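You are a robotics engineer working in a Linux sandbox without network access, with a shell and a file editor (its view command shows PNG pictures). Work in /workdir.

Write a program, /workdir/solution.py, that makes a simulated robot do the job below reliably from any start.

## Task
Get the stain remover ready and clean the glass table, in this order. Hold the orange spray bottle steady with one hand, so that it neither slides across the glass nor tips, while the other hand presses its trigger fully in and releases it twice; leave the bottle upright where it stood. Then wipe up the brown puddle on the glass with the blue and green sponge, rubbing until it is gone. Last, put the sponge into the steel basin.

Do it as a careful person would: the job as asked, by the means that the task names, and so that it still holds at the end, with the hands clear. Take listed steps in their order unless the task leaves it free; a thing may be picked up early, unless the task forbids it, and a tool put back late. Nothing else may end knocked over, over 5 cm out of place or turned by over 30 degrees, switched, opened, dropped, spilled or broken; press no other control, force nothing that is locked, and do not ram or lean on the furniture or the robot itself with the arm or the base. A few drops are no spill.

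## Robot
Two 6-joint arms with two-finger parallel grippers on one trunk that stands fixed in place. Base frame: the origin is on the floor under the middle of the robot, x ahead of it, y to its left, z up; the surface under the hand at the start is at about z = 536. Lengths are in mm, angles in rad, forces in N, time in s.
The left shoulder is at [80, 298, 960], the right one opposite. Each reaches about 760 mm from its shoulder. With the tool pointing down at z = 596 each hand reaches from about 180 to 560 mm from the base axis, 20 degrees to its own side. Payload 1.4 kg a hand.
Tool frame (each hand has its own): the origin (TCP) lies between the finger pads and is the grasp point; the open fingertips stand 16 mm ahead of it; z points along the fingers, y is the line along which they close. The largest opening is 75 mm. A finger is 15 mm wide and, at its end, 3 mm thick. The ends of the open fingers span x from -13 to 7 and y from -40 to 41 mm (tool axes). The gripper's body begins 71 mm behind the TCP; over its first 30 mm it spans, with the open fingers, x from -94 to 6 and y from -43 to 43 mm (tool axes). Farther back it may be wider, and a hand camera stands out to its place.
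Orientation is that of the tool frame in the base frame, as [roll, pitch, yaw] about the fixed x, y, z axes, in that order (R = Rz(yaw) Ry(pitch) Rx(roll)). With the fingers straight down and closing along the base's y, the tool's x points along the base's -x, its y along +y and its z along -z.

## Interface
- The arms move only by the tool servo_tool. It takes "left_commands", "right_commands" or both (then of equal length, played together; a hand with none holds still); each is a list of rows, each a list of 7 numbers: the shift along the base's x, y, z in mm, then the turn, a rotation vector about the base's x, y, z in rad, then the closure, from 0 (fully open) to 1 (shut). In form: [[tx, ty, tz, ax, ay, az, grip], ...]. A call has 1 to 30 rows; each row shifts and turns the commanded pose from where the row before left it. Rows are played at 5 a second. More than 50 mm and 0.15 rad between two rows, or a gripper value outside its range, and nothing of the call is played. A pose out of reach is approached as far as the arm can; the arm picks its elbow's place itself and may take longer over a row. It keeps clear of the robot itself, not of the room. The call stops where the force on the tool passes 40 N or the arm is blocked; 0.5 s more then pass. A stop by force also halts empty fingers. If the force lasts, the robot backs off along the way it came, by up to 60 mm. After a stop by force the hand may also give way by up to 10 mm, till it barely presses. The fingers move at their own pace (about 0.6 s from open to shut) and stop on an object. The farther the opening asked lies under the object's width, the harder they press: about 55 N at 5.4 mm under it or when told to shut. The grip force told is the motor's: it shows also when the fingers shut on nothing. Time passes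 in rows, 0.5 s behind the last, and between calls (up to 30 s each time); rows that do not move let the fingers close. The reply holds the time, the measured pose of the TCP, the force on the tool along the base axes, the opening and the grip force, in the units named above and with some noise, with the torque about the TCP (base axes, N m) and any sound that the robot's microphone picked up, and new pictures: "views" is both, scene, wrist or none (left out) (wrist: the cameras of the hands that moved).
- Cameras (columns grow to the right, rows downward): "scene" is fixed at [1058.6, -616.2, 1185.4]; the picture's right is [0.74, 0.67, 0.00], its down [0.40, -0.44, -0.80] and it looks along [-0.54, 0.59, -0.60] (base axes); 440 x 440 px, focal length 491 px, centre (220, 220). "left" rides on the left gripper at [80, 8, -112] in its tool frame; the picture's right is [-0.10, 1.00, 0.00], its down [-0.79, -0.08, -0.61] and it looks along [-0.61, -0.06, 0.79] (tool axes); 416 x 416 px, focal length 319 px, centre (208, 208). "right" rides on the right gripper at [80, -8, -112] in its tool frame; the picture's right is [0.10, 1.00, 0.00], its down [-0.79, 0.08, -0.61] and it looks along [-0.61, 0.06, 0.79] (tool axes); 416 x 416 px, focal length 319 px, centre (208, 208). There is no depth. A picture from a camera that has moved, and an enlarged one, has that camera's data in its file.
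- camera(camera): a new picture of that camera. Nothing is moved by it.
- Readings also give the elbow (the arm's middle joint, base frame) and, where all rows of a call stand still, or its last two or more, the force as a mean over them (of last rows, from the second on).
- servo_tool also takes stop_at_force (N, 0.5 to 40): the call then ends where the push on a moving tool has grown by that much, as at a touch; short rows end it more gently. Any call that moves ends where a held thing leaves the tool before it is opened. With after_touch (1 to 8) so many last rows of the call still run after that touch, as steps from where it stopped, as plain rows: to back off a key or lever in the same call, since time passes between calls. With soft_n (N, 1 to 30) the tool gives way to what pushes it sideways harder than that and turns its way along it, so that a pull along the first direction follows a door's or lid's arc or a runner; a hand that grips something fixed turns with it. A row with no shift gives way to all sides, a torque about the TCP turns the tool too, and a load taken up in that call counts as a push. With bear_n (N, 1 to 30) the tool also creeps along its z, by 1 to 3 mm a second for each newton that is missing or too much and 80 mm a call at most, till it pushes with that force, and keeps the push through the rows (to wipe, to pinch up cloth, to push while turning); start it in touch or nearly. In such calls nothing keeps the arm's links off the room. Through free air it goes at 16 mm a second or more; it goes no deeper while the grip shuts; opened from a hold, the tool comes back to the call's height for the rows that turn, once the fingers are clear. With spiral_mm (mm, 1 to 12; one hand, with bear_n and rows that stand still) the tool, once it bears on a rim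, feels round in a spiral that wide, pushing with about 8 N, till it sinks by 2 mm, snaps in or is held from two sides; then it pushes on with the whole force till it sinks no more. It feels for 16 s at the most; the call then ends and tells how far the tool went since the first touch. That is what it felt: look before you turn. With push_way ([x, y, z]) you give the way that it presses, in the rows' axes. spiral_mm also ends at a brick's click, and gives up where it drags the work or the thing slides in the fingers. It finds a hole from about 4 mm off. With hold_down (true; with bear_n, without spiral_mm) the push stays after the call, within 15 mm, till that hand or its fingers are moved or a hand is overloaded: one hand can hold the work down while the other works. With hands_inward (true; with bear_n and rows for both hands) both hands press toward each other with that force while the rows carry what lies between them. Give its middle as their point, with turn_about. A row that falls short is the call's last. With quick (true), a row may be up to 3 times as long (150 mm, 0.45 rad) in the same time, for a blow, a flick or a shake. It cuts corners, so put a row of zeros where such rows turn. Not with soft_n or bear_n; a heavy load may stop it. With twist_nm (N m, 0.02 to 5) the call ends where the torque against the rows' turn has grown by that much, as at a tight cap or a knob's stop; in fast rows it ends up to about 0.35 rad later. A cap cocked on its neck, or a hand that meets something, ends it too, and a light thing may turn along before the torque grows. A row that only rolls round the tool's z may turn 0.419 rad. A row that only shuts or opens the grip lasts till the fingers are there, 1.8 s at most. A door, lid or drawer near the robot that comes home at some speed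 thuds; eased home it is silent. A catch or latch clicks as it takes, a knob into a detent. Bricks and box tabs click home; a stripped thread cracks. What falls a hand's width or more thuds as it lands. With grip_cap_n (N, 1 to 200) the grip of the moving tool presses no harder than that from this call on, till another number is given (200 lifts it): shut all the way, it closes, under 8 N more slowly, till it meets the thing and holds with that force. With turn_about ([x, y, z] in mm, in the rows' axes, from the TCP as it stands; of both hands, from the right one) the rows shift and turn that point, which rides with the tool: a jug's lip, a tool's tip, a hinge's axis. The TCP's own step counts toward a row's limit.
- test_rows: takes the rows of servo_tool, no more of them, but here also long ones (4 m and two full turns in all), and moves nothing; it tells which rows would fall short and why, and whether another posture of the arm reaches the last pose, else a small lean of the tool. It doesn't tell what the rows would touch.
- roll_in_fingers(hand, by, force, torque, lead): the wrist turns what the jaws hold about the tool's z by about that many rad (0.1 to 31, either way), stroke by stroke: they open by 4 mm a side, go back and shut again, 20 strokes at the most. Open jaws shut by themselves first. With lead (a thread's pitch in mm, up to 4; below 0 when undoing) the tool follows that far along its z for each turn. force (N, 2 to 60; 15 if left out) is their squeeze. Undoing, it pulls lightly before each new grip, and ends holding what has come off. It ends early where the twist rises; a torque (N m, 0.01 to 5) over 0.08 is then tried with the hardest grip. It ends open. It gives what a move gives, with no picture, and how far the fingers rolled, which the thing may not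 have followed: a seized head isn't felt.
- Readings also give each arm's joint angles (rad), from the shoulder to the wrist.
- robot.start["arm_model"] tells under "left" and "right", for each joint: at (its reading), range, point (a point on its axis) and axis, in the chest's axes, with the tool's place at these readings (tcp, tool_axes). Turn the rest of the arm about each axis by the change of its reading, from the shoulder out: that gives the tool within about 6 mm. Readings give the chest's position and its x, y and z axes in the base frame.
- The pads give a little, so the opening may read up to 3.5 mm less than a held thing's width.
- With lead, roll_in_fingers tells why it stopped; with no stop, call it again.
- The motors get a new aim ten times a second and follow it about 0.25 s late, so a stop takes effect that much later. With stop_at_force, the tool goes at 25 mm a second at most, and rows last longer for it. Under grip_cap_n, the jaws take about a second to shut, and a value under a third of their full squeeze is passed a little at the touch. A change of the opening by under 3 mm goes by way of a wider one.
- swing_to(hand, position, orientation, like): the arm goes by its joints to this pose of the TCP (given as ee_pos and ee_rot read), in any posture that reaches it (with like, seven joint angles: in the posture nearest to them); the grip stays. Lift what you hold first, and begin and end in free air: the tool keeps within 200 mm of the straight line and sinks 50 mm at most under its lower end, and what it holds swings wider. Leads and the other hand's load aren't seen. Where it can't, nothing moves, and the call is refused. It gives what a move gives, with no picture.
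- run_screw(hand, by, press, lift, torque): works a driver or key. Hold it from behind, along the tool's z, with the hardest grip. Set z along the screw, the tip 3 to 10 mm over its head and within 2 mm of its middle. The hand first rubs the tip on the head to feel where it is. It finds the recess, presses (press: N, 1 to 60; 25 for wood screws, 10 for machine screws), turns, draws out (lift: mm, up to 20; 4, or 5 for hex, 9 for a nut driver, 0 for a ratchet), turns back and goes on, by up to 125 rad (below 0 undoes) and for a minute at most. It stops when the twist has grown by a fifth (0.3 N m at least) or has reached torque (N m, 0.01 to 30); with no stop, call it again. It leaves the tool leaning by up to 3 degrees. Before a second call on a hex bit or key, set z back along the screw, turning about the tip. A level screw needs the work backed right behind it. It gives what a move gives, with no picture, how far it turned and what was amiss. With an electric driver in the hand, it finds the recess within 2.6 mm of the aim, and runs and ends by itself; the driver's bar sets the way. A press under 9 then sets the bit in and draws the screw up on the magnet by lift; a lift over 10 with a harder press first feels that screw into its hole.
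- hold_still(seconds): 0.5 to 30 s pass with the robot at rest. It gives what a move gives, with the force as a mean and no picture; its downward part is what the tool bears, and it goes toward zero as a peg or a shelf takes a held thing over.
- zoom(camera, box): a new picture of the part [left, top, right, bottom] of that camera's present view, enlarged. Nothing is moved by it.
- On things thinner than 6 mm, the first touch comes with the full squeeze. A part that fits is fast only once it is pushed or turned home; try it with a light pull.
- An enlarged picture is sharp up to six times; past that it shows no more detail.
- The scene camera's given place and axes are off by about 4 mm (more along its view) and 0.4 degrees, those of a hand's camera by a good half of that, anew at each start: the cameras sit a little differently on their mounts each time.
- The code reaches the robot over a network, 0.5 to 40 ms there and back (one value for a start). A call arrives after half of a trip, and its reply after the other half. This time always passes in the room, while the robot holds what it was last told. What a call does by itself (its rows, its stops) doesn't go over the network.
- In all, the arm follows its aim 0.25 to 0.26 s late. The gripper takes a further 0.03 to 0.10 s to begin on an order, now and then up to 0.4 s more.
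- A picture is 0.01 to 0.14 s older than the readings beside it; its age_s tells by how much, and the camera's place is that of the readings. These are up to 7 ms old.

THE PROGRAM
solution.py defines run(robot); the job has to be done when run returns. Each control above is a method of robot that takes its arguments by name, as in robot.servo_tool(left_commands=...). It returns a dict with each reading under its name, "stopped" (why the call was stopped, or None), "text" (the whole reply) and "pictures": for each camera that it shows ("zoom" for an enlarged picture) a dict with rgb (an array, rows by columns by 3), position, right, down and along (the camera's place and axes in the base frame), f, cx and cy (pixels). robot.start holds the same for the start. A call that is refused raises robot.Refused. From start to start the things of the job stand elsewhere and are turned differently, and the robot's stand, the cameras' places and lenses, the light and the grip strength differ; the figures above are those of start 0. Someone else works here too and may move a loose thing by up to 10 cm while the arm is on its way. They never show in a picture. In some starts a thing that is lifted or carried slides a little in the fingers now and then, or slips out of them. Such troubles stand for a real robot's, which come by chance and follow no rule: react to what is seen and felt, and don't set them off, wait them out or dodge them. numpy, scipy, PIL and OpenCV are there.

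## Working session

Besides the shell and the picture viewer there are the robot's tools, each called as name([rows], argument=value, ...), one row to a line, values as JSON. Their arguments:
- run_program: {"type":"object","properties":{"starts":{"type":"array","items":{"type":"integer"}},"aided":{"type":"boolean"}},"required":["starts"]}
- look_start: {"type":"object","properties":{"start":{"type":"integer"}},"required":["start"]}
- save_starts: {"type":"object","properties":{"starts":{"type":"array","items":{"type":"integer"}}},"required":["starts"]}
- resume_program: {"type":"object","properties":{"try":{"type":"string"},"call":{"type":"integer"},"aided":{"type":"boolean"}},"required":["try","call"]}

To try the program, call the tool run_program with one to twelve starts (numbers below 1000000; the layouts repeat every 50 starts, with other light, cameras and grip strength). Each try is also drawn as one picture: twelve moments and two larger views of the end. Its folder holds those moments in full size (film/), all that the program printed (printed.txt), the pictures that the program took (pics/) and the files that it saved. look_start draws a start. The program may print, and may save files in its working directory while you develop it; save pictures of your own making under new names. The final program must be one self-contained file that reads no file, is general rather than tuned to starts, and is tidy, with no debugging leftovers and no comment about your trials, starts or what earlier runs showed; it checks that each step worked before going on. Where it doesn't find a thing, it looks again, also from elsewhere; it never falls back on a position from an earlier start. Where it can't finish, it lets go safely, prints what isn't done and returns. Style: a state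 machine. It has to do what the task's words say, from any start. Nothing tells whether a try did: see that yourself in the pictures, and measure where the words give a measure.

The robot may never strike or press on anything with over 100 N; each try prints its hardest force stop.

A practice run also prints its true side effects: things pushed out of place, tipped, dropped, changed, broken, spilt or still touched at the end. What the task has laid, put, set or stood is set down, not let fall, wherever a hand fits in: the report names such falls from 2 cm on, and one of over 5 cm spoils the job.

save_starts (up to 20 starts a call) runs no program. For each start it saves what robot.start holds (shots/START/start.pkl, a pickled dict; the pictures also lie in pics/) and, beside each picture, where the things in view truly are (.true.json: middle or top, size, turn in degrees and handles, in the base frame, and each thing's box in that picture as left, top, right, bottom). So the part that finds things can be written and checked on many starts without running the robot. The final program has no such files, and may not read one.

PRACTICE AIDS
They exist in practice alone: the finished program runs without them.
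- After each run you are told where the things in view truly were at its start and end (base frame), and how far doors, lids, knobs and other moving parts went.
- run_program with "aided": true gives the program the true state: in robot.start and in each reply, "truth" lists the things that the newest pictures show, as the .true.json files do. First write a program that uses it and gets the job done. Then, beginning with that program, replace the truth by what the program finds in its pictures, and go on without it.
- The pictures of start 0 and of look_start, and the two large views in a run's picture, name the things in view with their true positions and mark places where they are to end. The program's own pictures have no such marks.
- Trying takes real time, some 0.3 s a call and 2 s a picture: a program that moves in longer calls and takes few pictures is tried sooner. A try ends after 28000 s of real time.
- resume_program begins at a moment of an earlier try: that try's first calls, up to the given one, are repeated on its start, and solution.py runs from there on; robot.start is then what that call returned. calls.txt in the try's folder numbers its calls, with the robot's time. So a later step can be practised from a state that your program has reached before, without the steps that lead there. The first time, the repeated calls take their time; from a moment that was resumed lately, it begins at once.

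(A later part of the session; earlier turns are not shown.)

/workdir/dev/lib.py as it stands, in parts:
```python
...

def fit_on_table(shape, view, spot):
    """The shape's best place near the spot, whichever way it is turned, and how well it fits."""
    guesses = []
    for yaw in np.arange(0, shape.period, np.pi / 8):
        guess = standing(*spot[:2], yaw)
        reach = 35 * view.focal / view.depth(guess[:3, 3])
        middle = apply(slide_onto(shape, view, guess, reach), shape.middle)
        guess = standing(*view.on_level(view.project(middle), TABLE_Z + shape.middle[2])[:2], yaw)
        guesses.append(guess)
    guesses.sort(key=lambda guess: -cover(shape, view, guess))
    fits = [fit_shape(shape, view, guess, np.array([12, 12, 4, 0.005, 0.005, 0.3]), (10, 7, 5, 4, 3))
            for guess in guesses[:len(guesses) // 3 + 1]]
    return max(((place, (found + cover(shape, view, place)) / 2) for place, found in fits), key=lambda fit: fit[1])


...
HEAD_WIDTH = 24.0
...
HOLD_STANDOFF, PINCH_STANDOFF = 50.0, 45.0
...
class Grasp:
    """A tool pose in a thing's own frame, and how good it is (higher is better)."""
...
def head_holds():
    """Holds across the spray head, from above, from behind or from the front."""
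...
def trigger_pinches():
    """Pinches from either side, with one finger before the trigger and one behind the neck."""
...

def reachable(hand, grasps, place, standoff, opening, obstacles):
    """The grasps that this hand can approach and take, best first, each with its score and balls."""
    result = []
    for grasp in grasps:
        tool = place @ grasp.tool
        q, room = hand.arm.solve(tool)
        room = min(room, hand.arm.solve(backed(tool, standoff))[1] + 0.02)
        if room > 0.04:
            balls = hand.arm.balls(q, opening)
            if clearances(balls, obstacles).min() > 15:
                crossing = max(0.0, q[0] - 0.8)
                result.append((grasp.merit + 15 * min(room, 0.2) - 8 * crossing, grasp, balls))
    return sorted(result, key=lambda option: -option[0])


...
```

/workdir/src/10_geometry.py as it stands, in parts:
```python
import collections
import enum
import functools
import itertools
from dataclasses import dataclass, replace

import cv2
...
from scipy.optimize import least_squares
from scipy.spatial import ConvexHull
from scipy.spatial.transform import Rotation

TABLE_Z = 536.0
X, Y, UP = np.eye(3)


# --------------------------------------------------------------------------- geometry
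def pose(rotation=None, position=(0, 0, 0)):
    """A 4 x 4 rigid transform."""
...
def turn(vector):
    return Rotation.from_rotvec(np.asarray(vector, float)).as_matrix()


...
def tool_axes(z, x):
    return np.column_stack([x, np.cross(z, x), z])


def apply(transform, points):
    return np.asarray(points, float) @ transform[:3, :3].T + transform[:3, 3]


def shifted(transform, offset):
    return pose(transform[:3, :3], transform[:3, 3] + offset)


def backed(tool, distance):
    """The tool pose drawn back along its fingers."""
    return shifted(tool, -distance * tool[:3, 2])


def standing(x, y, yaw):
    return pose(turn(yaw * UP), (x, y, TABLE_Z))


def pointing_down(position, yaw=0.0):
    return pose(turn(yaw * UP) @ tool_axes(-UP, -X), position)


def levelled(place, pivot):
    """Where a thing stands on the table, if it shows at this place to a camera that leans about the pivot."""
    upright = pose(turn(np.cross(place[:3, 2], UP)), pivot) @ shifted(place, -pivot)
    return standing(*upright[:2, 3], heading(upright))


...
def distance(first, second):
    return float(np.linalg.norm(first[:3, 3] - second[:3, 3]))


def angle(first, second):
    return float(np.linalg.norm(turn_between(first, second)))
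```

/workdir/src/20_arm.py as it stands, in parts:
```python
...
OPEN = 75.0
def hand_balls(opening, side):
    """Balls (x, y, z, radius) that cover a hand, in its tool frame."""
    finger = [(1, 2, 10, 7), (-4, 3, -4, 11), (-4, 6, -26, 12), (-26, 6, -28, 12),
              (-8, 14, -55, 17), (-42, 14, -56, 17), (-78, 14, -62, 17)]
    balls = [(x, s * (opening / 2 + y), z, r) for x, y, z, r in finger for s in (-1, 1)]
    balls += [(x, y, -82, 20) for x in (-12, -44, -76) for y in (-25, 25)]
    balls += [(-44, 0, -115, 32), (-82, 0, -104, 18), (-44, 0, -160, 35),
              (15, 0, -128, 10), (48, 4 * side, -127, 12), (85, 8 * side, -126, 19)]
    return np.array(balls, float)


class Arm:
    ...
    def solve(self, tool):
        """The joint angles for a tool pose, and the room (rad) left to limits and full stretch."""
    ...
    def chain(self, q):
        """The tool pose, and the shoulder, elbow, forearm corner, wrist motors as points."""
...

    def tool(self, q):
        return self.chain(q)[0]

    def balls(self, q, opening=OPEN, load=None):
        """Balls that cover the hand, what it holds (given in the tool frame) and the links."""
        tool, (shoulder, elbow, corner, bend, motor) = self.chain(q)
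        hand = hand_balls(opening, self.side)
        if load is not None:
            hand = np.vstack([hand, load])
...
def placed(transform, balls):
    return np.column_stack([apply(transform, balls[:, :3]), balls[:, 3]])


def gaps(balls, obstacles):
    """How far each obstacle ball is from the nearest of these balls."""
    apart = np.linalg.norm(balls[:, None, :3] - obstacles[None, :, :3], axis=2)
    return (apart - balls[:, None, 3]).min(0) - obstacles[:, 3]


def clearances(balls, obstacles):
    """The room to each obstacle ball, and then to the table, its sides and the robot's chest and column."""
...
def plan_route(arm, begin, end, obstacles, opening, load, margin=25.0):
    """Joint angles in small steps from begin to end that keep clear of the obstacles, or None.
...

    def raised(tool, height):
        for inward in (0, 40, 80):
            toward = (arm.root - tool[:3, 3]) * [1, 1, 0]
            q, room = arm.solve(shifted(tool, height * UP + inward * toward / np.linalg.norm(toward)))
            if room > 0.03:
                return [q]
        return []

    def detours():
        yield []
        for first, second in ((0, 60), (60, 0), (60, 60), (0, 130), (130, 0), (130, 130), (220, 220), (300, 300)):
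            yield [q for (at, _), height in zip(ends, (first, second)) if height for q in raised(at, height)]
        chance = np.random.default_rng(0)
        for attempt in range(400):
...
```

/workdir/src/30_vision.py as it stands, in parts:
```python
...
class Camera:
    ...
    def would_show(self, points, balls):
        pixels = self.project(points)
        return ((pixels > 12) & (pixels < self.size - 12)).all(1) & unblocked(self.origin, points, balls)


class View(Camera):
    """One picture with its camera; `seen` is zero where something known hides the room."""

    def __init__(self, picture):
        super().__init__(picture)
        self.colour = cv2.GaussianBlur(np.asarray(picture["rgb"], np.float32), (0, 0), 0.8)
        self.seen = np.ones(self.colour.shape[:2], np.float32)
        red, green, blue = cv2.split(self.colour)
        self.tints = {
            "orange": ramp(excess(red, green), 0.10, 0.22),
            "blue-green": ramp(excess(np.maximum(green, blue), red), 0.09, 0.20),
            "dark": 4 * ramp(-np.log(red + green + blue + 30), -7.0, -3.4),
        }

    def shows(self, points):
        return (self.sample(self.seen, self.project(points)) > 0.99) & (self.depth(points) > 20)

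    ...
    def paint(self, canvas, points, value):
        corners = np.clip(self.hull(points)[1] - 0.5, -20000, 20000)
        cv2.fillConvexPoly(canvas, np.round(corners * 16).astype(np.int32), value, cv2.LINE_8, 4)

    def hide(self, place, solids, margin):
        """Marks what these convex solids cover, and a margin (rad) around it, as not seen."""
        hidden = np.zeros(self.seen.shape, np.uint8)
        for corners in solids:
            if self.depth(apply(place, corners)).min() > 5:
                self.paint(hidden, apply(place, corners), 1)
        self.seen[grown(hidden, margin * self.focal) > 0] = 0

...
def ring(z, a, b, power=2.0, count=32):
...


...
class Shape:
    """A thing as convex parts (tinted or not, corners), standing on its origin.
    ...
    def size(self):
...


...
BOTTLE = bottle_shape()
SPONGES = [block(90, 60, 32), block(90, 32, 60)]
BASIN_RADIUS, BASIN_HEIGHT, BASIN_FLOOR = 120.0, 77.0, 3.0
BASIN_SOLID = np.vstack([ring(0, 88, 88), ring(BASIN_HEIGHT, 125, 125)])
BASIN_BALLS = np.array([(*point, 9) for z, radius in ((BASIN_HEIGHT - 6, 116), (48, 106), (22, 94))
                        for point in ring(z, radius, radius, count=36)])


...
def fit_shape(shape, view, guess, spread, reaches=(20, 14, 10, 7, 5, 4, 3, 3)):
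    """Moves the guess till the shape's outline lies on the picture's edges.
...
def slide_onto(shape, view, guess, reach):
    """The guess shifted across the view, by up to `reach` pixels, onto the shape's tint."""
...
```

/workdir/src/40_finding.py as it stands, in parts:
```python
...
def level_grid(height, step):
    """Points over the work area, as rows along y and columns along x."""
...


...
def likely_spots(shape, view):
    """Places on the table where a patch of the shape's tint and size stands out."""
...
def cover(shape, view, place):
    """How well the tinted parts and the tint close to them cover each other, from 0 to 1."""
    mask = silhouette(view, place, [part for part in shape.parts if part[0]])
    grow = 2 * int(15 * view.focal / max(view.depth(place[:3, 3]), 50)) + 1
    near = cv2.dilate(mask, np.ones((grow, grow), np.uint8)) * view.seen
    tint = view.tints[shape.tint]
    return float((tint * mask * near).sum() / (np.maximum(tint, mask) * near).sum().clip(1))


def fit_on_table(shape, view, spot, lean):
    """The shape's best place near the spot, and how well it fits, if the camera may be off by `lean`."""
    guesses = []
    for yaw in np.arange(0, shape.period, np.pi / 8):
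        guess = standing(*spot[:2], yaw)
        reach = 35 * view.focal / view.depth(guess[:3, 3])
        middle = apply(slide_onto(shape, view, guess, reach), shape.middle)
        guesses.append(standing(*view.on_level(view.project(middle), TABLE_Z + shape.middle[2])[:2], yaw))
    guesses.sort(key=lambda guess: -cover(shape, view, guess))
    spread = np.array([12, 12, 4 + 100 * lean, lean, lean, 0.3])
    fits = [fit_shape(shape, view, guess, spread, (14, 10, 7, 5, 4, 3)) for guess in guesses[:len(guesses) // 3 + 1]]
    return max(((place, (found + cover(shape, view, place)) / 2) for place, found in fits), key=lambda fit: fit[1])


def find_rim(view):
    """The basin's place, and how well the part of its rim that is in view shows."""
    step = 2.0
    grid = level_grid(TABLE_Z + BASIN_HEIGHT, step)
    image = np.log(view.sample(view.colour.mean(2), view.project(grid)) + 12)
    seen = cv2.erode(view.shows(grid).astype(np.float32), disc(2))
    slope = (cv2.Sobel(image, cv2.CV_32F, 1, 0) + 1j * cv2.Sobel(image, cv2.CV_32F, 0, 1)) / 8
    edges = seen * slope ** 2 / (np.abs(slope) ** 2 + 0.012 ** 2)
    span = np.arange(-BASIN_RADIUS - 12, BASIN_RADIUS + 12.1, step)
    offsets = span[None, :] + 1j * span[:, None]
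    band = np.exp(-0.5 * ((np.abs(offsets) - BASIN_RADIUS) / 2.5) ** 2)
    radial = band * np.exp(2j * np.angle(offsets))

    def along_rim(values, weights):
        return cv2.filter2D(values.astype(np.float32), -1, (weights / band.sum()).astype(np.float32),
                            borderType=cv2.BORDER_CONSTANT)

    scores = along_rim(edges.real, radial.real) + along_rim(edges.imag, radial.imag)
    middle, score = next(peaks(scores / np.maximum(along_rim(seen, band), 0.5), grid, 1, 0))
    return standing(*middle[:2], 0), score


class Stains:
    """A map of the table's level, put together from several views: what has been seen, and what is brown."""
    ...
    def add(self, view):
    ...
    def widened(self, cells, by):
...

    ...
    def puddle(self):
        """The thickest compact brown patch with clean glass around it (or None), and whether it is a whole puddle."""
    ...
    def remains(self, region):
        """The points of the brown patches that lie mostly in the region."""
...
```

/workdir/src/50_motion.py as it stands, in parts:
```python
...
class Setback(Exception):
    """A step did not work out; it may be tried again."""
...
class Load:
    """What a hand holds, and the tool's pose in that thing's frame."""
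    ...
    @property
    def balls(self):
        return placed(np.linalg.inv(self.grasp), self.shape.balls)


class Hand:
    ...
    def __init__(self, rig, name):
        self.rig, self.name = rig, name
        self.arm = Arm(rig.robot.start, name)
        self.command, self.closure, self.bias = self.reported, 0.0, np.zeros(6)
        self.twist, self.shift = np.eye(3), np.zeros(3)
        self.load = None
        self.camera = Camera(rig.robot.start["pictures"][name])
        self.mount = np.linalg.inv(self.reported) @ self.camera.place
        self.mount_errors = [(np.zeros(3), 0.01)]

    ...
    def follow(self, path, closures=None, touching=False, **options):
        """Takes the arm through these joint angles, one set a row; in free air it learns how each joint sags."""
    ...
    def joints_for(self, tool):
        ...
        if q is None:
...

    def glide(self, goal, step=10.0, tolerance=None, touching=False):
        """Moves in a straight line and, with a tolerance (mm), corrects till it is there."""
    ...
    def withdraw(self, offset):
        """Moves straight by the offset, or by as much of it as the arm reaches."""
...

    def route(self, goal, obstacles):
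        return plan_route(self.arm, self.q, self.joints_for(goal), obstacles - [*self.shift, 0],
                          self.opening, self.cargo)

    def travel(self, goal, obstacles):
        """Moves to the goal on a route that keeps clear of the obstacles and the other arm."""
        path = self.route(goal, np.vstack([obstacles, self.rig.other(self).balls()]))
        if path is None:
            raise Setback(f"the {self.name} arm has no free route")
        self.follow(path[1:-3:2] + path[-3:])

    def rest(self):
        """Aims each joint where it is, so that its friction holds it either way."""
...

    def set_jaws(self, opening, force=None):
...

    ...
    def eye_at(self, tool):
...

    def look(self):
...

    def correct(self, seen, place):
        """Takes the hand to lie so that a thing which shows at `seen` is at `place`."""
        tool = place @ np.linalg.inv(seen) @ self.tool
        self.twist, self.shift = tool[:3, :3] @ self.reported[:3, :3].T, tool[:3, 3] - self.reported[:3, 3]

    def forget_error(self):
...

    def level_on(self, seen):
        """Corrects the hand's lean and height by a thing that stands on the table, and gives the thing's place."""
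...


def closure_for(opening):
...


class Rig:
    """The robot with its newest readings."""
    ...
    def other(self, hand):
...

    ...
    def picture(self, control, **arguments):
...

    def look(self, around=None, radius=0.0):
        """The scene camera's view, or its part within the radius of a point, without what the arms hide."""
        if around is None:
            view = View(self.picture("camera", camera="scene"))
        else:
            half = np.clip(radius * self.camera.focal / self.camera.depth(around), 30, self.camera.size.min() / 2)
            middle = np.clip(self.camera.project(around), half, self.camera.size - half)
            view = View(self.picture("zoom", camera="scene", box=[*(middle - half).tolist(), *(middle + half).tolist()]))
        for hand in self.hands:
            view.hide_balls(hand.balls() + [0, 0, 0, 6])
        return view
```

```bash
cd /workdir; python3 - <<'EOF'
import re
def sub(f,a,b,n=1):
    s=open(f).read(); assert s.count(a)>=1,(f,a); open(f,'w').write(s.replace(a,b) if n==0 else s.replace(a,b,n))
# geometry
sub('src/10_geometry.py','''def standing(x, y, yaw):''','''def raised(transform, height):
    return shifted(transform, height * UP)


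def standing(x, y, yaw):''')
sub('src/10_geometry.py','from scipy.spatial import ConvexHull\n','from scipy.spatial import ConvexHull\nfrom scipy.spatial.distance import cdist\n')
# arm
sub('src/20_arm.py','''    apart = np.linalg.norm(balls[:, None, :3] - obstacles[None, :, :3], axis=2)
    return (apart - balls[:, None, 3]).min(0) - obstacles[:, 3]''','''    return (cdist(balls[:, :3], obstacles[:, :3]) - balls[:, None, 3]).min(0) - obstacles[:, 3]''')
sub('src/20_arm.py','''    def raised(tool, height):
        for inward in (0, 40, 80):
            toward = (arm.root - tool[:3, 3]) * [1, 1, 0]
            q, room = arm.solve(shifted(tool, height * UP + inward * toward / np.linalg.norm(toward)))
            if room > 0.03:
                return [q]
        return []

    def detours():
        yield []
        for first, second in ((0, 60), (60, 0), (60, 60), (0, 130), (130, 0), (130, 130), (220, 220), (300, 300)):
            yield [q for (at, _), height in zip(ends, (first, second)) if height for q in raised(at, height)]
''','''    def near(tool, height, inwards):
        for inward in inwards:
            q, room = arm.solve(shifted(tool, height * UP + inward * arm.inward(tool)))
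            if room > 0.03:
                return [q]
        return []

    def over(*heights):
        return [q for (at, _), height in zip(ends, heights) if height for q in near(at, height, (0, 40, 80))]

    def detours():
        yield from (over(*heights) for heights in ((0, 0), (0, 60), (60, 0), (60, 60)))
        if load is not None:
            for inward, shares in itertools.product((50, -50, 100, -100, 150), ([0.5], [0.25, 0.75])):
                yield [q for s in shares for q in near(arm.tool(begin + s * (end - begin)), 0, [inward])]
        yield from (over(*heights) for heights in ((0, 130), (130, 0), (130, 130), (220, 220), (300, 300)))
''')
sub('src/20_arm.py','''    def tool(self, q):
        return self.chain(q)[0]
''','''    def tool(self, q):
        return self.chain(q)[0]

    def inward(self, place):
        """The level direction from this place toward the shoulder."""
        way = (self.root - place[:3, 3]) * [1, 1, 0]
        return way / np.linalg.norm(way)
''')
sub('src/20_arm.py','''    """Balls (x, y, z, radius) that cover a hand, in its tool frame."""''','''    """Balls (x, y, z, radius) that cover a hand, in its tool frame; the first four are the fingertips."""''')
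# vision
sub('src/30_vision.py','''    """One picture with its camera; `seen` is zero where something known hides the room."""

    def __init__(self, picture):
        super().__init__(picture)
''','''    """One picture with its camera, fixed or on a hand; `seen` is zero where something known hides the room."""

    def __init__(self, picture, fixed=False):
        super().__init__(picture)
        self.fixed = fixed
''')
sub('src/30_vision.py','''BASIN_SOLID = np.vstack([ring(0, 88, 88), ring(BASIN_HEIGHT, 125, 125)])
BASIN_BALLS = np.array([(*point, 9) for z, radius in ((BASIN_HEIGHT - 6, 116), (48, 106), (22, 94))
                        for point in ring(z, radius, radius, count=36)])
''','''BASIN = Shape([(False, np.vstack([ring(0, 88, 88), ring(BASIN_HEIGHT, 125, 125)]))], "dark", (0, 0, BASIN_HEIGHT),
              np.array([(*point, 9) for z, radius in ((BASIN_HEIGHT - 6, 116), (48, 106), (22, 94))
                        for point in ring(z, radius, radius, count=36)]))


@dataclass
class Thing:
    shape: Shape
    place: np.ndarray

    @property
    def middle(self):
        return apply(self.place, self.shape.middle)

    @property
    def balls(self):
        return placed(self.place, self.shape.balls)
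''')
# finding
sub('src/40_finding.py','''    return float((tint * mask * near).sum() / (np.maximum(tint, mask) * near).sum().clip(1))''','''    whole = np.maximum(tint, mask) * near + 0.3 * mask * (1 - view.seen)
    return float((tint * mask * near).sum() / whole.sum().clip(1))''')
sub('src/40_finding.py','''def fit_on_table(shape, view, spot, lean):
    """The shape's best place near the spot, and how well it fits, if the camera may be off by `lean`."""
''','''def fit_on_table(shape, view, spot):
    """The shape as it best stands near the spot, and how well it fits there."""
''')
sub('src/40_finding.py','''    spread = np.array([12, 12, 4 + 100 * lean, lean, lean, 0.3])
''','''    spread = np.array([12, 12, 4, 0.005, 0.005, 0.3] if view.fixed else [12, 12, 11, 0.07, 0.07, 0.3])
''')
sub('src/40_finding.py','''    return max(((place, (found + cover(shape, view, place)) / 2) for place, found in fits), key=lambda fit: fit[1])
''','''    place, score = max(((place, (found + cover(shape, view, place)) / 2) for place, found in fits), key=last)
    return Thing(shape, levelled(place, place[:3, 3] if view.fixed else view.origin)), score
''')
sub('src/40_finding.py','''    """The basin's place, and how well the part of its rim that is in view shows."""''','''    """The basin, and how well the part of its rim that is in view shows."""''')
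sub('src/40_finding.py','''    return standing(*middle[:2], 0), score
''','''    return Thing(BASIN, standing(*middle[:2], 0)), score


def shows_sponge_in(basin, view):
    """Whether a good part of the sponge shows within the basin's rim."""
    inside = np.zeros(view.seen.shape, np.uint8)
    view.paint(inside, apply(basin.place, ring(BASIN_HEIGHT, BASIN_RADIUS - 10, BASIN_RADIUS - 10)), 1)
    pixel = view.depth(basin.place[:3, 3]) / view.focal
    return ((view.tints["blue-green"] > 0.8) * view.seen * inside).sum() * pixel ** 2 > 1200
''')
sub('src/10_geometry.py','X, Y, UP = np.eye(3)\n','X, Y, UP = np.eye(3)\nlast = operator.itemgetter(-1)\n')
sub('src/10_geometry.py','import itertools\n','import itertools\nimport operator\n')
# motion
sub('src/50_motion.py','''        self.load = None
''','''        self.load, self.tried = None, []
''')
sub('src/50_motion.py','''            view = View(self.picture("camera", camera="scene"))
''','''            picture = self.picture("camera", camera="scene")
''')
sub('src/50_motion.py','''            view = View(self.picture("zoom", camera="scene", box=[*(middle - half).tolist(), *(middle + half).tolist()]))
''','''            picture = self.picture("zoom", camera="scene", box=[*(middle - half).tolist(), *(middle + half).tolist()])
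        view = View(picture, fixed=True)
''')
sub('src/50_motion.py','''    def correct(self, seen, place):''','''    def recognise(self, shape, guess, view=None, roughly=True):
        """The place at which the hand sees a thing, of which it has a rough or a close guess."""
        view = view or self.look()
        if roughly:
            spread = np.array([15, 15, 15, 0.07, 0.07, 0.1])
            place, found = fit_shape(shape, view, slide_onto(shape, view, guess, 70), spread)
        else:
            place, found = fit_shape(shape, view, guess, np.array([3, 3, 3, 0.02, 0.02, 0.02]), (12, 8, 5, 4, 3, 3))
        if found + cover(shape, view, place) < 1.15:
            raise Setback(f"the {self.name} hand does not see the {shape.tint} thing where it was")
        return place

    def correct(self, seen, place):''')
# grasps
s=open('src/60_grasps.py').read()
s=s[:s.index('def reachable(')]+'''def reachable(hand, grasps, place, standoff, opening, obstacles, least_room=0.04):
    """The grasps that this hand can approach and take, best first, each with its balls and its score."""
    result = []
    for grasp in grasps:
        tool = place @ grasp.tool
        q, room = hand.arm.solve(tool)
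        if room > least_room and hand.arm.solve(backed(tool, standoff))[1] > least_room - 0.02:
            balls = hand.arm.balls(q, opening)
            swept = np.vstack([balls[4:], balls - [*standoff * tool[:3, 2], 0]])
            gap = min(clearances(swept, obstacles).min(), gaps(balls, obstacles).min(initial=np.inf))
            if gap > 12:
                crossing = max(0.0, q[0] - 0.8)
                repeats = sum(distance(tool, old) < 30 and angle(tool, old) < 0.25 for old in hand.tried)
                score = grasp.merit + 15 * min(room, 0.2) + 0.08 * min(gap, 35) - 8 * crossing - 4 * repeats
                result.append((grasp, balls, score))
    return sorted(result, key=last, reverse=True)


def plan_pumping(rig, bottle, obstacles):
    """Ways to share the work, best first: (holding hand, hold, pressing hand, pinch)."""
    for least_room, least_gap in ((0.04, 7), (0.015, 4)):
        plans = []
        for holder in rig.hands:
            presser = rig.other(holder)
            holds = reachable(holder, head_holds(), bottle, HOLD_STANDOFF, HEAD_WIDTH, obstacles, least_room)
            pinches = reachable(presser, trigger_pinches(), bottle, PINCH_STANDOFF, OPEN, obstacles, least_room)
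            for (hold, first, a), (pinch, second, b) in itertools.product(holds, pinches):
                gap = gaps(first, second).min()
                if gap > least_gap:
                    plans.append((holder, hold, presser, pinch, a + b + 0.2 * min(gap, 22)))
        yield from (plan[:-1] for plan in sorted(plans, key=last, reverse=True))


'''
open('src/60_grasps.py','w').write(s)
EOF
cat > src/62_sponge.py <<'EOF'
# --------------------------------------------------------------------------- plans for the sponge

SPONGE_STANDOFF, LIFT, OVER_RIM = 45.0, 45.0, BASIN_HEIGHT + 35.0


@dataclass
class Squeeze(Grasp):
    """A grasp on the sponge, and the load that it makes once the sponge has settled between the pads."""

    load: Load


def sponge_grasps(shape):
    """Grasps from above across the sponge's width; for more reach they tilt along it or lean across it."""
    tips = np.array(list(itertools.product((-5, 7), (-40, 40), [16])))
    for flip, tilt, lean in itertools.product((0, 180), range(-40, 41, 10), (0, -8, 8, -15, 15)):
        upright = Rotation.from_euler("yz", [tilt, flip], degrees=True).as_matrix() @ tool_axes(-UP, -X)
        axes = turn(np.radians(lean) * X) @ upright
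        x, y, _ = axes @ (4, 0, -5)
        z = shape.size[2] - 27 - (tips @ axes.T)[:, 2].min()
        yield Squeeze(pose(axes, (x, y, z)), -abs(tilt) / 12 - abs(lean) / 2, Load(shape, pose(upright, (x, 0, z))))


def held_width(shape):
    """The opening at which the fingers hold the soft sponge without crushing it."""
    return 0.62 * shape.size[1]


def zigzag(low, high):
    """Strokes to and fro along y, lane by lane, that take the sponge over this rectangle."""
    inset = min(15.0, (high[0] - low[0]) / 2)
    lanes = np.linspace(low[0] + inset, high[0] - inset, int((high[0] - low[0] - 2 * inset) / 30) + 2)
    stroke = np.linspace(low[1] - 15, high[1] + 15, int((high[1] - low[1] + 30) / 12) + 2)
    return np.array([(x, y, 0) for x in lanes for y in (*stroke, *stroke[::-1])])


def kept_clear(shifts, balls, obstacles, margin):
    """The shifts of these balls, each drawn toward the freest one till it keeps the margin; None if none does."""
    contacts = (obstacles[None] - balls[:, None] * (1, 1, 1, -1)).reshape(-1, 4)
    contacts = contacts[np.linalg.norm(contacts[:, :3], axis=1) - contacts[:, 3] < 180]

    def room(points):
        return (cdist(points, contacts[:, :3]) - contacts[:, 3]).min(1, initial=np.inf)

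    anchor = shifts[room(shifts).argmax()]
    steps = anchor + np.linspace(0, 1, 51)[:, None, None] * (shifts - anchor)
    free = np.logical_and.accumulate([room(step) > margin for step in steps]).sum(0)
    return steps[free - 1, np.arange(len(shifts))] if free.all() else None


def plan_wipe(hand, load, points, obstacles, margin):
    """Tool poses that rub the sponge over these points, which of the points they cover, and a score; or None."""
    plans = []
    for yaw in np.radians(range(0, 360, 15)):
        frame = standing(*points.mean(0)[:2], yaw)
        tool = frame @ load.grasp
        q, room = hand.arm.solve(tool)
        if room < 0.1:
            continue
        local = apply(np.linalg.inv(frame), points)
        balls = hand.arm.balls(q, held_width(load.shape), load.balls - [0, 0, 0, 10])
        shifts = kept_clear(zigzag(local.min(0), local.max(0)) @ frame[:3, :3].T, balls, obstacles, margin)
        if shifts is None:
            continue
        tools = [shifted(tool, shift) for shift in shifts]
        if all(hand.arm.solve(raised(tool, height))[1] > 0.03 for tool in tools[::3] for height in (-15, LIFT)):
            offsets = np.abs(local[:, None] - shifts @ frame[:3, :3])[..., :2]
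            covered = (offsets < load.shape.size[:2] / 2 - 8).all(2).any(1)
            plans.append((tools, covered, 100 * covered.mean() - abs(q[5])))
    return max(plans, key=last, default=None)


def plan_stowing(hand, load, basin, obstacles):
    """The tool pose that lays the load into the basin, and a score; or None."""
    ways = []
    for offset, yaw, tip in itertools.product((0, 18, 35), np.radians(range(0, 360, 15)), np.radians([0, 12, 24])):
        inward = hand.arm.inward(basin.place)
        axes = turn(tip * np.cross(UP, inward)) @ turn(yaw * UP)
        lowest = (np.vstack(load.shape.solids) @ axes.T)[:, 2].min()
        place = pose(axes, offset * inward + (BASIN_FLOOR - lowest) * UP)
        if hand.arm.solve(raised(basin.place @ place @ load.grasp, OVER_RIM))[1] > 0.03:
            ways.append(Grasp(place @ load.grasp, -offset / 15 - 12 * tip))
    options = reachable(hand, ways, basin.place, 0, OPEN, obstacles)
    return max(((basin.place @ way.tool, score) for way, _, score in options), key=last, default=None)


def plan_pick(hands, sponge, obstacles, plan_use):
    """The hand and grasp that best serve a use, which `plan_use(hand, load)` plans and scores; or None."""
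    options = []
    for hand in hands:
        grasps = reachable(hand, sponge_grasps(sponge.shape), sponge.place, SPONGE_STANDOFF, OPEN, obstacles)
        tilts = {}
        for grasp, _, score in grasps:
            tilts.setdefault(round(grasp.load.grasp[2, 0], 2), (grasp, score))
        for grasp, score in tilts.values():
            use = plan_use(hand, grasp.load)
            if use:
                options.append((hand, grasp, score + last(use)))
    return max(options, key=last, default=None)


def plan_handover(giver, taker, takings, ground, keep_off, obstacles):
    """Places of the sponge, best first, at which the giver can set it down and the taker has one of its takings.

    They lie within the hull of the `ground` points and, if that can be done, away from the `keep_off` points.
    """
    walls = ConvexHull(ground[:, :2]).equations
    spots = level_grid(TABLE_Z, 25.0).reshape(-1, 3)
    spots = spots[(spots[:, :2] @ walls[:, :2].T + walls[:, 2]).max(1) < 0]
    spots = spots[np.max([np.linalg.norm((spots - hand.arm.root)[:, :2], axis=1) for hand in (giver, taker)], 0) < 600]
    options = []
    for spot, yaw in itertools.product(spots, np.radians(range(0, 360, 20))):
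        place = standing(*spot[:2], yaw)
        giving = reachable(giver, [Grasp(giver.load.grasp, 0)], place, LIFT, OPEN, obstacles)
        if giving and gaps(placed(place, giver.load.shape.balls), obstacles).min() > 30:
            taking = reachable(taker, takings, place, SPONGE_STANDOFF, OPEN, obstacles)
            if taking:
                apart = np.linalg.norm(keep_off - spot, axis=1).min()
                options.append((place, last(giving[0]) + last(taking[0]) + min(apart, 70) / 8))
    return [place for place, _ in sorted(options, key=last, reverse=True)]


EOF
cat > src/65_scout.py <<'EOF'
# --------------------------------------------------------------------------- keeping track of the things

class Scout:
    """Finds the things with the scene camera or, where that fails, with a hand's, and keeps their places."""

    UNKNOWN = np.array([[450.0, 0.0, TABLE_Z + 235 - 5000, 5000.0]])
    LOOKOUTS = 5

    def __init__(self, rig):
        self.rig = rig
        self.bottle = self.basin = self.sponge = None

    def things(self, but=None):
        return [thing for thing in (self.bottle, self.basin, self.sponge) if thing and thing is not but]

    def obstacles(self, but=None):
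        """Balls over the things; till bottle and basin are found, one that covers all that may stand there."""
        return np.vstack([thing.balls for thing in self.things(but)]) if self.bottle and self.basin else self.UNKNOWN

    def park(self, hand):
        hand.forget_error()
        spot = pointing_down((330, 330 * hand.arm.side, 900))
        if distance(hand.tool, spot) > 30:
            hand.travel(spot, self.obstacles())

    def without(self, things, view):
        for thing in filter(None, things):
            view.hide(thing.place, thing.shape.solids, 5 / max(view.depth(thing.middle), 100))
        return view

    def lookouts(self, points):
        """Hands and tool poses above the things, with scores for how many of the points their cameras show."""
        points = points[::len(points) // 80 + 1]
        screens = [thing.balls for thing in self.things()]
        for hand, x, y, yaw, tilt in itertools.product(self.rig.hands, range(240, 561, 80), range(-400, 401, 80),
                                                       (-0.7, 0, 0.7), (-0.3, 0, 0.3)):
            azimuth = np.arctan2(y - hand.arm.root[1], x - hand.arm.root[0])
            tool = pointing_down((x, y, TABLE_Z + 300), azimuth + yaw) @ pose(turn(tilt * Y))
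            q, room = hand.arm.solve(tool)
            if room > 0.1 and not any(distance(tool, old) < 100 for old in hand.tried[-2:]):
                balls = np.vstack([hand.arm.balls(q), self.rig.other(hand).balls()])
                hand.camera.place = hand.eye_at(tool)
                score = hand.camera.would_show(points, np.vstack([balls, *screens])).mean()
                if self.bottle:
                    score *= 1 + hand.camera.would_show(self.bottle.balls[:, :3], balls).mean() ** 4
                yield hand, tool, score - 0.03 * (abs(yaw) + abs(tilt))

    def look_over(self, points):
        """A hand's view of these points. Where the bottle shows in it, that tells how the camera truly lies."""
        for hand, tool, _ in sorted(self.lookouts(points), key=last, reverse=True)[:12]:
            if hand.can_travel(tool, self.obstacles()):
                break
        else:
            raise Setback("no hand has a place to look from")
        hand.tried.append(tool)
        hand.travel(tool, self.obstacles())
        view = hand.look()
        if self.bottle:
            with contextlib.suppress(Setback):
                hand.correct(hand.recognise(BOTTLE, self.bottle.place, view), self.bottle.place)
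                view.place = hand.eye_at(hand.tool)
        self.park(hand)
        return view

    def search(self, name, sight, screens):
        """What `sight` finds in the scene view, or else in hand views of the parts that were not seen yet."""
        area = level_grid(TABLE_Z + 20, 40.0).reshape(-1, 3)
        area = area[(area[:, 0] > 300) & (np.linalg.norm(area[:, :2], axis=1) < 780) & (np.abs(area[:, 1]) < 480)]
        unseen = area
        for attempt in range(1 + self.LOOKOUTS):
            view = self.without(screens, self.look_over(unseen) if attempt else self.rig.look())
            thing = sight(view)
            if thing:
                return thing
            unseen = unseen[~view.shows(unseen)]
            unseen = unseen if len(unseen) > 2 else area
        raise Setback(f"the {name} is not to be seen")

    def sight(self, shapes, view, screens):
        """The thing of one of these shapes that the view shows, or None."""
        for spot in likely_spots(shapes[0], view):
            close = view
            if view.fixed:
                close = self.without(screens, self.rig.look(spot + shapes[0].middle, 70 + shapes[0].size.max() / 2))
            thing, score = max((fit_on_table(shape, close, spot) for shape in shapes), key=last)
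            if score > 0.68:
                return thing
        return None

    def sight_bottle(self, view):
        return self.sight([BOTTLE], view, [])

    def sight_sponge(self, view):
        return self.sight(SPONGES, view, [self.bottle])

    def sight_basin(self, view):
        basin, score = find_rim(view)
        if view.fixed:
            basin, score = find_rim(self.without([self.bottle], self.rig.look(basin.middle, 190)))
        return basin if score > 0.42 else None

    def find_bottle(self):
        self.bottle = self.search("bottle", self.sight_bottle, [])

    def find_basin(self):
        self.basin = self.search("basin", self.sight_basin, [self.bottle])

    def find_sponge(self):
        self.sponge = self.search("sponge", self.sight_sponge, [self.bottle])

    def glance(self):
        """Follows bottle and basin, as far as the scene camera sees them, in case someone has moved them."""
        view = self.rig.look()
        self.bottle = self.sight_bottle(view) or self.bottle
        self.basin = self.sight_basin(self.without([self.bottle], view)) or self.basin

    def find_puddle(self):
        """The table's cells around the puddle, and its points."""
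        stains = Stains()
        stains.add(self.without(self.things(), self.rig.look()))
        patch, whole = stains.puddle()
        if patch is not None:
            closer = Stains()
            closer.add(self.without(self.things(), self.rig.look(Stains.GRID[patch].mean(0), 170)))
            stains = closer if closer.puddle()[1] else stains
        for _ in range(self.LOOKOUTS):
            patch, whole = stains.puddle()
            if whole:
                break
            near = np.linalg.norm(Stains.GRID - self.bottle.place[:3, 3], axis=2) < 330
            wanted = ~stains.seen & (near if patch is None else stains.widened(patch, 90))
            stains.add(self.without(self.things(), self.look_over(Stains.GRID[wanted if wanted.any() else near])))
        patch, whole = stains.puddle()
        if patch is None:
            raise Setback("the puddle is not to be seen")
        region = stains.widened(patch, 20)
        return region, stains.remains(region)

    def find_remains(self, region):
        """The points of the region that are still brown."""
        stains = Stains()
        stains.add(self.without(self.things(), self.rig.look(Stains.GRID[region].mean(0), 170)))
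        covered = np.any([cdist(Stains.GRID[region], thing.balls[:, :3]).min(1) < 45 for thing in self.things()], 0)
        for _ in range(2):
            unseen = ~stains.seen[region] & ~covered
            if unseen.mean() > 0.01:
                stains.add(self.without(self.things(), self.look_over(Stains.GRID[region][unseen])))
        return stains.remains(region)

    def sponge_is_in_basin(self):
        return (shows_sponge_in(self.basin, self.rig.look(self.basin.middle, 190)) or
                shows_sponge_in(self.basin, self.look_over(apply(self.basin.place, ring(30, 50, 50)))))


EOF
cat > src/70_job.py <<'EOF'
# --------------------------------------------------------------------------- the job

class State(enum.Enum):
    SURVEY = "finding the things"
    HOLD = "taking hold of the bottle"
    PINCH = "reaching for the trigger"
    PUMP = "working the trigger"
    RELEASE = "letting go of the bottle"
    FIND_PUDDLE = "finding the puddle"
    PICK = "picking up the sponge"
    WIPE = "wiping"
    HAND_OVER = "setting the sponge down for the other hand"
    INSPECT = "looking for remains"
    STOW = "putting the sponge into the basin"
    VERIFY = "checking the result"
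    DONE = "done"


class Job:
    """Each state checks its own work and names the next. After a setback the hands let go and survey anew."""

    PRESSES, MOST_WIPES, MOST_VISITS = 2, 5, 12

    def __init__(self, robot):
        self.rig = Rig(robot)
        self.scout = Scout(self.rig)
        self.retreats = {}
        self.holder = self.presser = self.pinch = self.pinch_tool = self.stood = None
        self.carrier = self.picked_at = self.region = self.stains = None
        self.presses = self.wipes = 0
        self.stowed = False

    def run(self):
        steps = {State.SURVEY: self.survey, State.HOLD: self.hold, State.PINCH: self.reach_trigger,
                 State.PUMP: self.pump, State.RELEASE: self.release, State.FIND_PUDDLE: self.find_puddle,
                 State.PICK: self.pick, State.WIPE: self.wipe, State.HAND_OVER: self.hand_over,
                 State.INSPECT: self.inspect, State.STOW: self.stow, State.VERIFY: self.verify}
        state, visits = State.SURVEY, collections.Counter()
        while state is not State.DONE and visits[state] < self.MOST_VISITS:
            visits[state] += 1
            try:
                state = steps[state]()
            except Setback as setback:
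                print(f"Setback while {state.value}: {setback}")
                self.let_go()
                state = State.SURVEY
        self.let_go()
        self.report()

    def report(self):
        bottle = self.scout.bottle
        aims = {"the trigger is not pressed twice": self.presses == self.PRESSES,
                "the bottle has not stayed in its place": self.stood is None or distance(bottle.place, self.stood) < 25,
                "the puddle is not gone": self.stains is not None and not len(self.stains),
                "the sponge is not in the basin": self.stowed}
        missed = [text for text, met in aims.items() if not met]
        print("Not done: " + "; ".join(missed) + "." if missed else "The job is done.")

    # ---- moves that several states share

    def come_near(self, hand, thing, grasp):
        """Brings the hand in sight of a loose thing. Tells whether that is still in place, else notes its new one."""
        tool = thing.place @ grasp.tool
        hand.forget_error()
        goals = (backed(tool, standoff) for standoff in (130, 100, 75))
        hand.travel(next((goal for goal in goals if hand.can_travel(goal, self.scout.obstacles())), backed(tool, 50)),
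                    self.scout.obstacles())
        place = levelled(hand.recognise(thing.shape, thing.place), hand.tool[:3, 3])
        in_place = distance(place, thing.place) < 25 and angle(place, thing.place) < 0.2
        if not in_place:
            thing.place = place
        return in_place

    def home_in(self, hand, thing, grasp, standoffs):
        """Steers the open hand onto the grasp by its camera, and gives the place at which it sees the thing."""
        tool = thing.place @ grasp.tool
        hand.tried.append(tool)
        hand.travel(backed(tool, standoffs[0] + 15), self.scout.obstacles())
        self.retreats[hand] = -55 * tool[:3, 2]
        seen = hand.recognise(thing.shape, thing.place)
        if distance(seen @ grasp.tool, tool) > 35:
            raise Setback("the thing has been moved")
        for standoff in (*standoffs, 0, 0, 0):
            hand.glide(backed(seen @ grasp.tool, standoff), 8, tolerance=1.0)
            seen = hand.recognise(thing.shape, seen, roughly=False)
            miss = distance(hand.tool, seen @ grasp.tool)
            if miss < 1.2:
                break
        if miss > 3.5:
            raise Setback(f"the {hand.name} hand stays {miss:.0f} mm off its grasp")
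        return seen

    def set_down(self, hand, tool):
        """Lowers the sponge till it bears at this tool pose, opens the hand and lifts that clear."""
        shape, grasp = hand.load.shape, hand.load.grasp
        hand.glide(raised(tool, 10))
        hand.glide(raised(tool, -4), 4, touching=True)
        self.scout.sponge, hand.load = Thing(shape, tool @ np.linalg.inv(grasp)), None
        hand.set_jaws(OPEN)
        hand.withdraw(self.retreats.pop(hand))
        self.scout.park(hand)

    def let_go(self):
        """Sets down what is held, and takes the hands away, the one that came last first."""
        for hand in [*reversed(self.retreats), *self.rig.hands]:
            with contextlib.suppress(Setback):
                if hand.load and hand.holds():
                    hand.withdraw(20 * UP)
                    hand.travel(raised(self.picked_at, LIFT), self.scout.obstacles())
                    self.set_down(hand, self.picked_at)
            with contextlib.suppress(Setback):
                if hand.load and hand.holds():
                    hand.glide(raised(hand.tool, self.picked_at[2, 3] - hand.tool[2, 3]), 4, touching=True)
            with contextlib.suppress(Setback):
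                hand.load = None
                if hand in self.retreats:
                    retreat = self.retreats.pop(hand)
                    hand.set_jaws(OPEN)
                    hand.withdraw(retreat)
                self.scout.park(hand)

    def check_grip(self, hand):
        if not hand.holds():
            raise Setback(f"the sponge is not in the {hand.name} hand")

    # ---- states

    def survey(self):
        for hand in self.rig.hands:
            self.scout.park(hand)
        self.scout.find_bottle()
        self.scout.find_basin()
        self.scout.find_sponge()
        if self.presses < self.PRESSES:
            return State.HOLD
        return State.FIND_PUDDLE if self.region is None else State.INSPECT if len(self.stains) else State.PICK

    def hold(self):
        bottle, obstacles = self.scout.bottle, self.scout.obstacles()
        for holder, hold, presser, pinch in itertools.islice(
                plan_pumping(self.rig, bottle.place, self.scout.obstacles(but=bottle)), 0, None):
            self.scout.park(presser)
            holding = holder.arm.balls(holder.arm.solve(bottle.place @ hold.tool)[0], HEAD_WIDTH)
            if presser.route(backed(bottle.place @ pinch.tool, PINCH_STANDOFF + 10), np.vstack([obstacles, holding])):
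                break
        else:
            raise Setback("the hands do not both reach the bottle")
        if not self.come_near(holder, bottle, hold):
            return State.HOLD
        seen = self.home_in(holder, bottle, hold, (40,))
        holder.rest()
        holder.set_jaws(0, force=25)
        self.holder, self.presser, self.pinch = holder, presser, pinch
        self.check_hold()
        place = levelled(seen, holder.tool[:3, 3])
        if distance(place, bottle.place) > 15:
            bottle.place = place
        self.stood = bottle.place
        return State.PINCH

    def check_hold(self):
        if abs(self.holder.opening - HEAD_WIDTH) > 4 or self.holder.squeeze < 10:
            raise Setback("the bottle is not held by its head")

    def reach_trigger(self):
        self.pinch_tool = self.home_in(self.presser, self.scout.bottle, self.pinch, (40, 22)) @ self.pinch.tool
        self.presser.set_jaws(self.pinch.released + 6)
        return State.PUMP

    def work_trigger(self, widths):
        """Takes the fingers through these widths so that the one behind the neck stays in its place."""
        hand, pinch = self.presser, self.pinch
        across = self.pinch_tool[:3, :3] @ pinch.tool[:3, :3].T @ pinch.across
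        shifts = np.clip(pinch.released - np.array(widths), 0, pinch.released - pinch.pressed + 6) / 2
        hand.follow([hand.joints_for(shifted(self.pinch_tool, -shift * across)) for shift in shifts],
                    [closure_for(width) for width in widths], touching=True, grip_cap_n=45)

    def pump(self):
        hand, pinch = self.presser, self.pinch
        widths = np.linspace(pinch.released + 2, pinch.pressed - 10, 6)
        self.check_hold()
        self.work_trigger([*widths, 30])
        fully_in = hand.squeeze > 25 and -6.5 < hand.opening - pinch.pressed < 0.5
        self.presses += fully_in
        self.work_trigger([*widths[-2::-1], pinch.released + 6, pinch.released + 6])
        if not fully_in:
            raise Setback("the trigger did not go fully in")
        if hand.opening < pinch.released + 2:
            raise Setback("the trigger is not released")
        return State.PUMP if self.presses < self.PRESSES else State.RELEASE

    def release(self):
        self.let_go()
        self.scout.find_bottle()
        return State.FIND_PUDDLE

    def find_puddle(self):
        self.region, self.stains = self.scout.find_puddle()
        return State.PICK

    def plan_wipe(self, hand, load, points):
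        margin = max(15 - 3 * self.wipes, 7)
        return plan_wipe(hand, load, points, self.scout.obstacles(but=self.scout.sponge), margin)

    def plan_stowing(self, hand, load):
        return plan_stowing(hand, load, self.scout.basin, self.scout.obstacles(but=self.scout.sponge))

    def pick(self):
        sponge, obstacles = self.scout.sponge, self.scout.obstacles(but=self.scout.sponge)
        if len(self.stains) and self.wipes < self.MOST_WIPES:
            then, use = State.WIPE, functools.partial(self.plan_wipe, points=self.stains[::4])
        else:
            then, use = State.STOW, self.plan_stowing
        plan = plan_pick(self.rig.hands, sponge, obstacles, use)
        if not plan:
            then, plan = State.HAND_OVER, plan_pick(self.rig.hands, sponge, obstacles, lambda hand, load: [0])
        if not plan:
            raise Setback("no hand reaches the sponge")
        hand, grasp, _ = plan
        self.scout.park(self.rig.other(hand))
        if not self.come_near(hand, sponge, grasp):
            return State.PICK
        seen = self.home_in(hand, sponge, grasp, (35,))
        hand.rest()
        hand.level_on(seen)
        self.carrier, self.picked_at, self.retreats[hand] = hand, hand.tool, 70 * UP
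        hand.set_jaws(held_width(sponge.shape), force=200)
        hand.load, self.scout.sponge = grasp.load, None
        hand.withdraw(LIFT * UP)
        self.check_grip(hand)
        return then

    def wipe(self):
        hand, points = self.carrier, self.stains
        self.scout.glance()
        depth = min(7 + 3 * self.wipes, 14)
        for _ in range(3):
            plan = self.plan_wipe(hand, hand.load, points) if len(points) else None
            if not plan or not plan[1].any():
                break
            tools, covered, _ = plan
            hand.travel(raised(tools[0], LIFT), self.scout.obstacles())
            hand.glide(raised(tools[0], 8))
            hand.glide(raised(tools[0], -depth), 4, touching=True)
            hand.follow([hand.joints_for(raised(tool, -depth)) for tool in tools], touching=True)
            hand.glide(raised(tools[-1], LIFT))
            self.check_grip(hand)
            points = points[~covered]
        self.wipes += 1
        return State.HAND_OVER

    def hand_over(self):
        giver, scout = self.carrier, self.scout
        taker, obstacles = self.rig.other(giver), scout.obstacles()
        takings = [grasp for grasp in sponge_grasps(giver.load.shape) if abs(grasp.tool[2, 1]) < 0.01]
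        takings = [grasp for grasp in takings if self.plan_stowing(taker, grasp.load)] or takings
        wet = Stains.GRID[self.region]
        ground = np.vstack([wet, apply(scout.basin.place, ring(0, 60, 60)), scout.bottle.place[:3, 3],
                            self.picked_at[:3, 3]])
        for place in plan_handover(giver, taker, takings, ground, wet, obstacles)[:20]:
            tool = place @ giver.load.grasp
            if giver.can_travel(raised(tool, LIFT), obstacles):
                giver.travel(raised(tool, LIFT), obstacles)
                self.check_grip(giver)
                self.set_down(giver, tool)
                scout.find_sponge()
                return State.INSPECT
        raise Setback("there is no place that both hands reach")

    def inspect(self):
        self.stains = self.scout.find_remains(self.region)
        return State.PICK

    def stow(self):
        hand, scout = self.carrier, self.scout
        basin = scout.basin
        plan = self.plan_stowing(hand, hand.load)
        if not plan:
            raise Setback(f"the {hand.name} hand does not reach into the basin")
        hand.travel(raised(plan[0], OVER_RIM), scout.obstacles())
        self.check_grip(hand)
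        scout.glance()
        if distance(scout.basin.place, basin.place) > 15:
            return State.STOW
        self.retreats[hand] = OVER_RIM * UP
        self.set_down(hand, plan[0])
        return State.VERIFY

    def verify(self):
        self.scout.glance()
        self.stowed = self.scout.sponge_is_in_basin()
        if not self.stowed:
            raise Setback("the sponge does not show in the basin")
        return State.DONE


def run(robot):
    Job(robot).run()
EOF
python3 - <<'EOF'
def sub(f,a,b,n=1):
    s=open(f).read(); assert s.count(a)>=1,(f,a); open(f,'w').write(s.replace(a,b,n))
sub('/workdir/src/10_geometry.py','import collections\n','import collections\nimport contextlib\n')
sub('/workdir/src/50_motion.py','''    def travel(self, goal, obstacles):''','''    def can_travel(self, goal, obstacles):
        return bool(self.route(goal, np.vstack([obstacles, self.rig.other(self).balls()])))

    def travel(self, goal, obstacles):''')
sub('/workdir/src/50_motion.py','''        return plan_route(self.arm, self.q, self.joints_for(goal), obstacles - [*self.shift, 0],
                          self.opening, self.cargo)
''','''        try:
            end = self.joints_for(goal)
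        except Setback:
            return None
        return plan_route(self.arm, self.q, end, obstacles - [*self.shift, 0], self.opening, self.cargo)
''')
sub('/workdir/src/50_motion.py','''    def balls(self):
        return self.arm.balls(self.q''','''    def holds(self):
        return self.squeeze > 3 and self.opening > held_width(self.load.shape) - 6

    def balls(self):
        return self.arm.balls(self.q''')
EOF
cat src/[0-9]* > dev/lib.py; python3 -c "
import sys;sys.path.insert(0,'dev')
import lib,time,numpy as np
t=time.time();P=lib.trigger_pinches();print(len(P),time.time()-t)
r=np.array([(p.released,p.pressed,p.merit) for p in P]);print(r.min(0),r.max(0),np.percentile(r[:,0]-r[:,1],[0,10,50,90,100]))
"; wc -l dev/lib.py
```

```text
554 11.529853105545044
[56.00208546 43.76099889 -3.48292166] [65.19675297 54.54363278  7.5       ] [ 7.6672914   8.82623819 10.47569763 13.61315021 14.72184842]
1689 dev/lib.py
```

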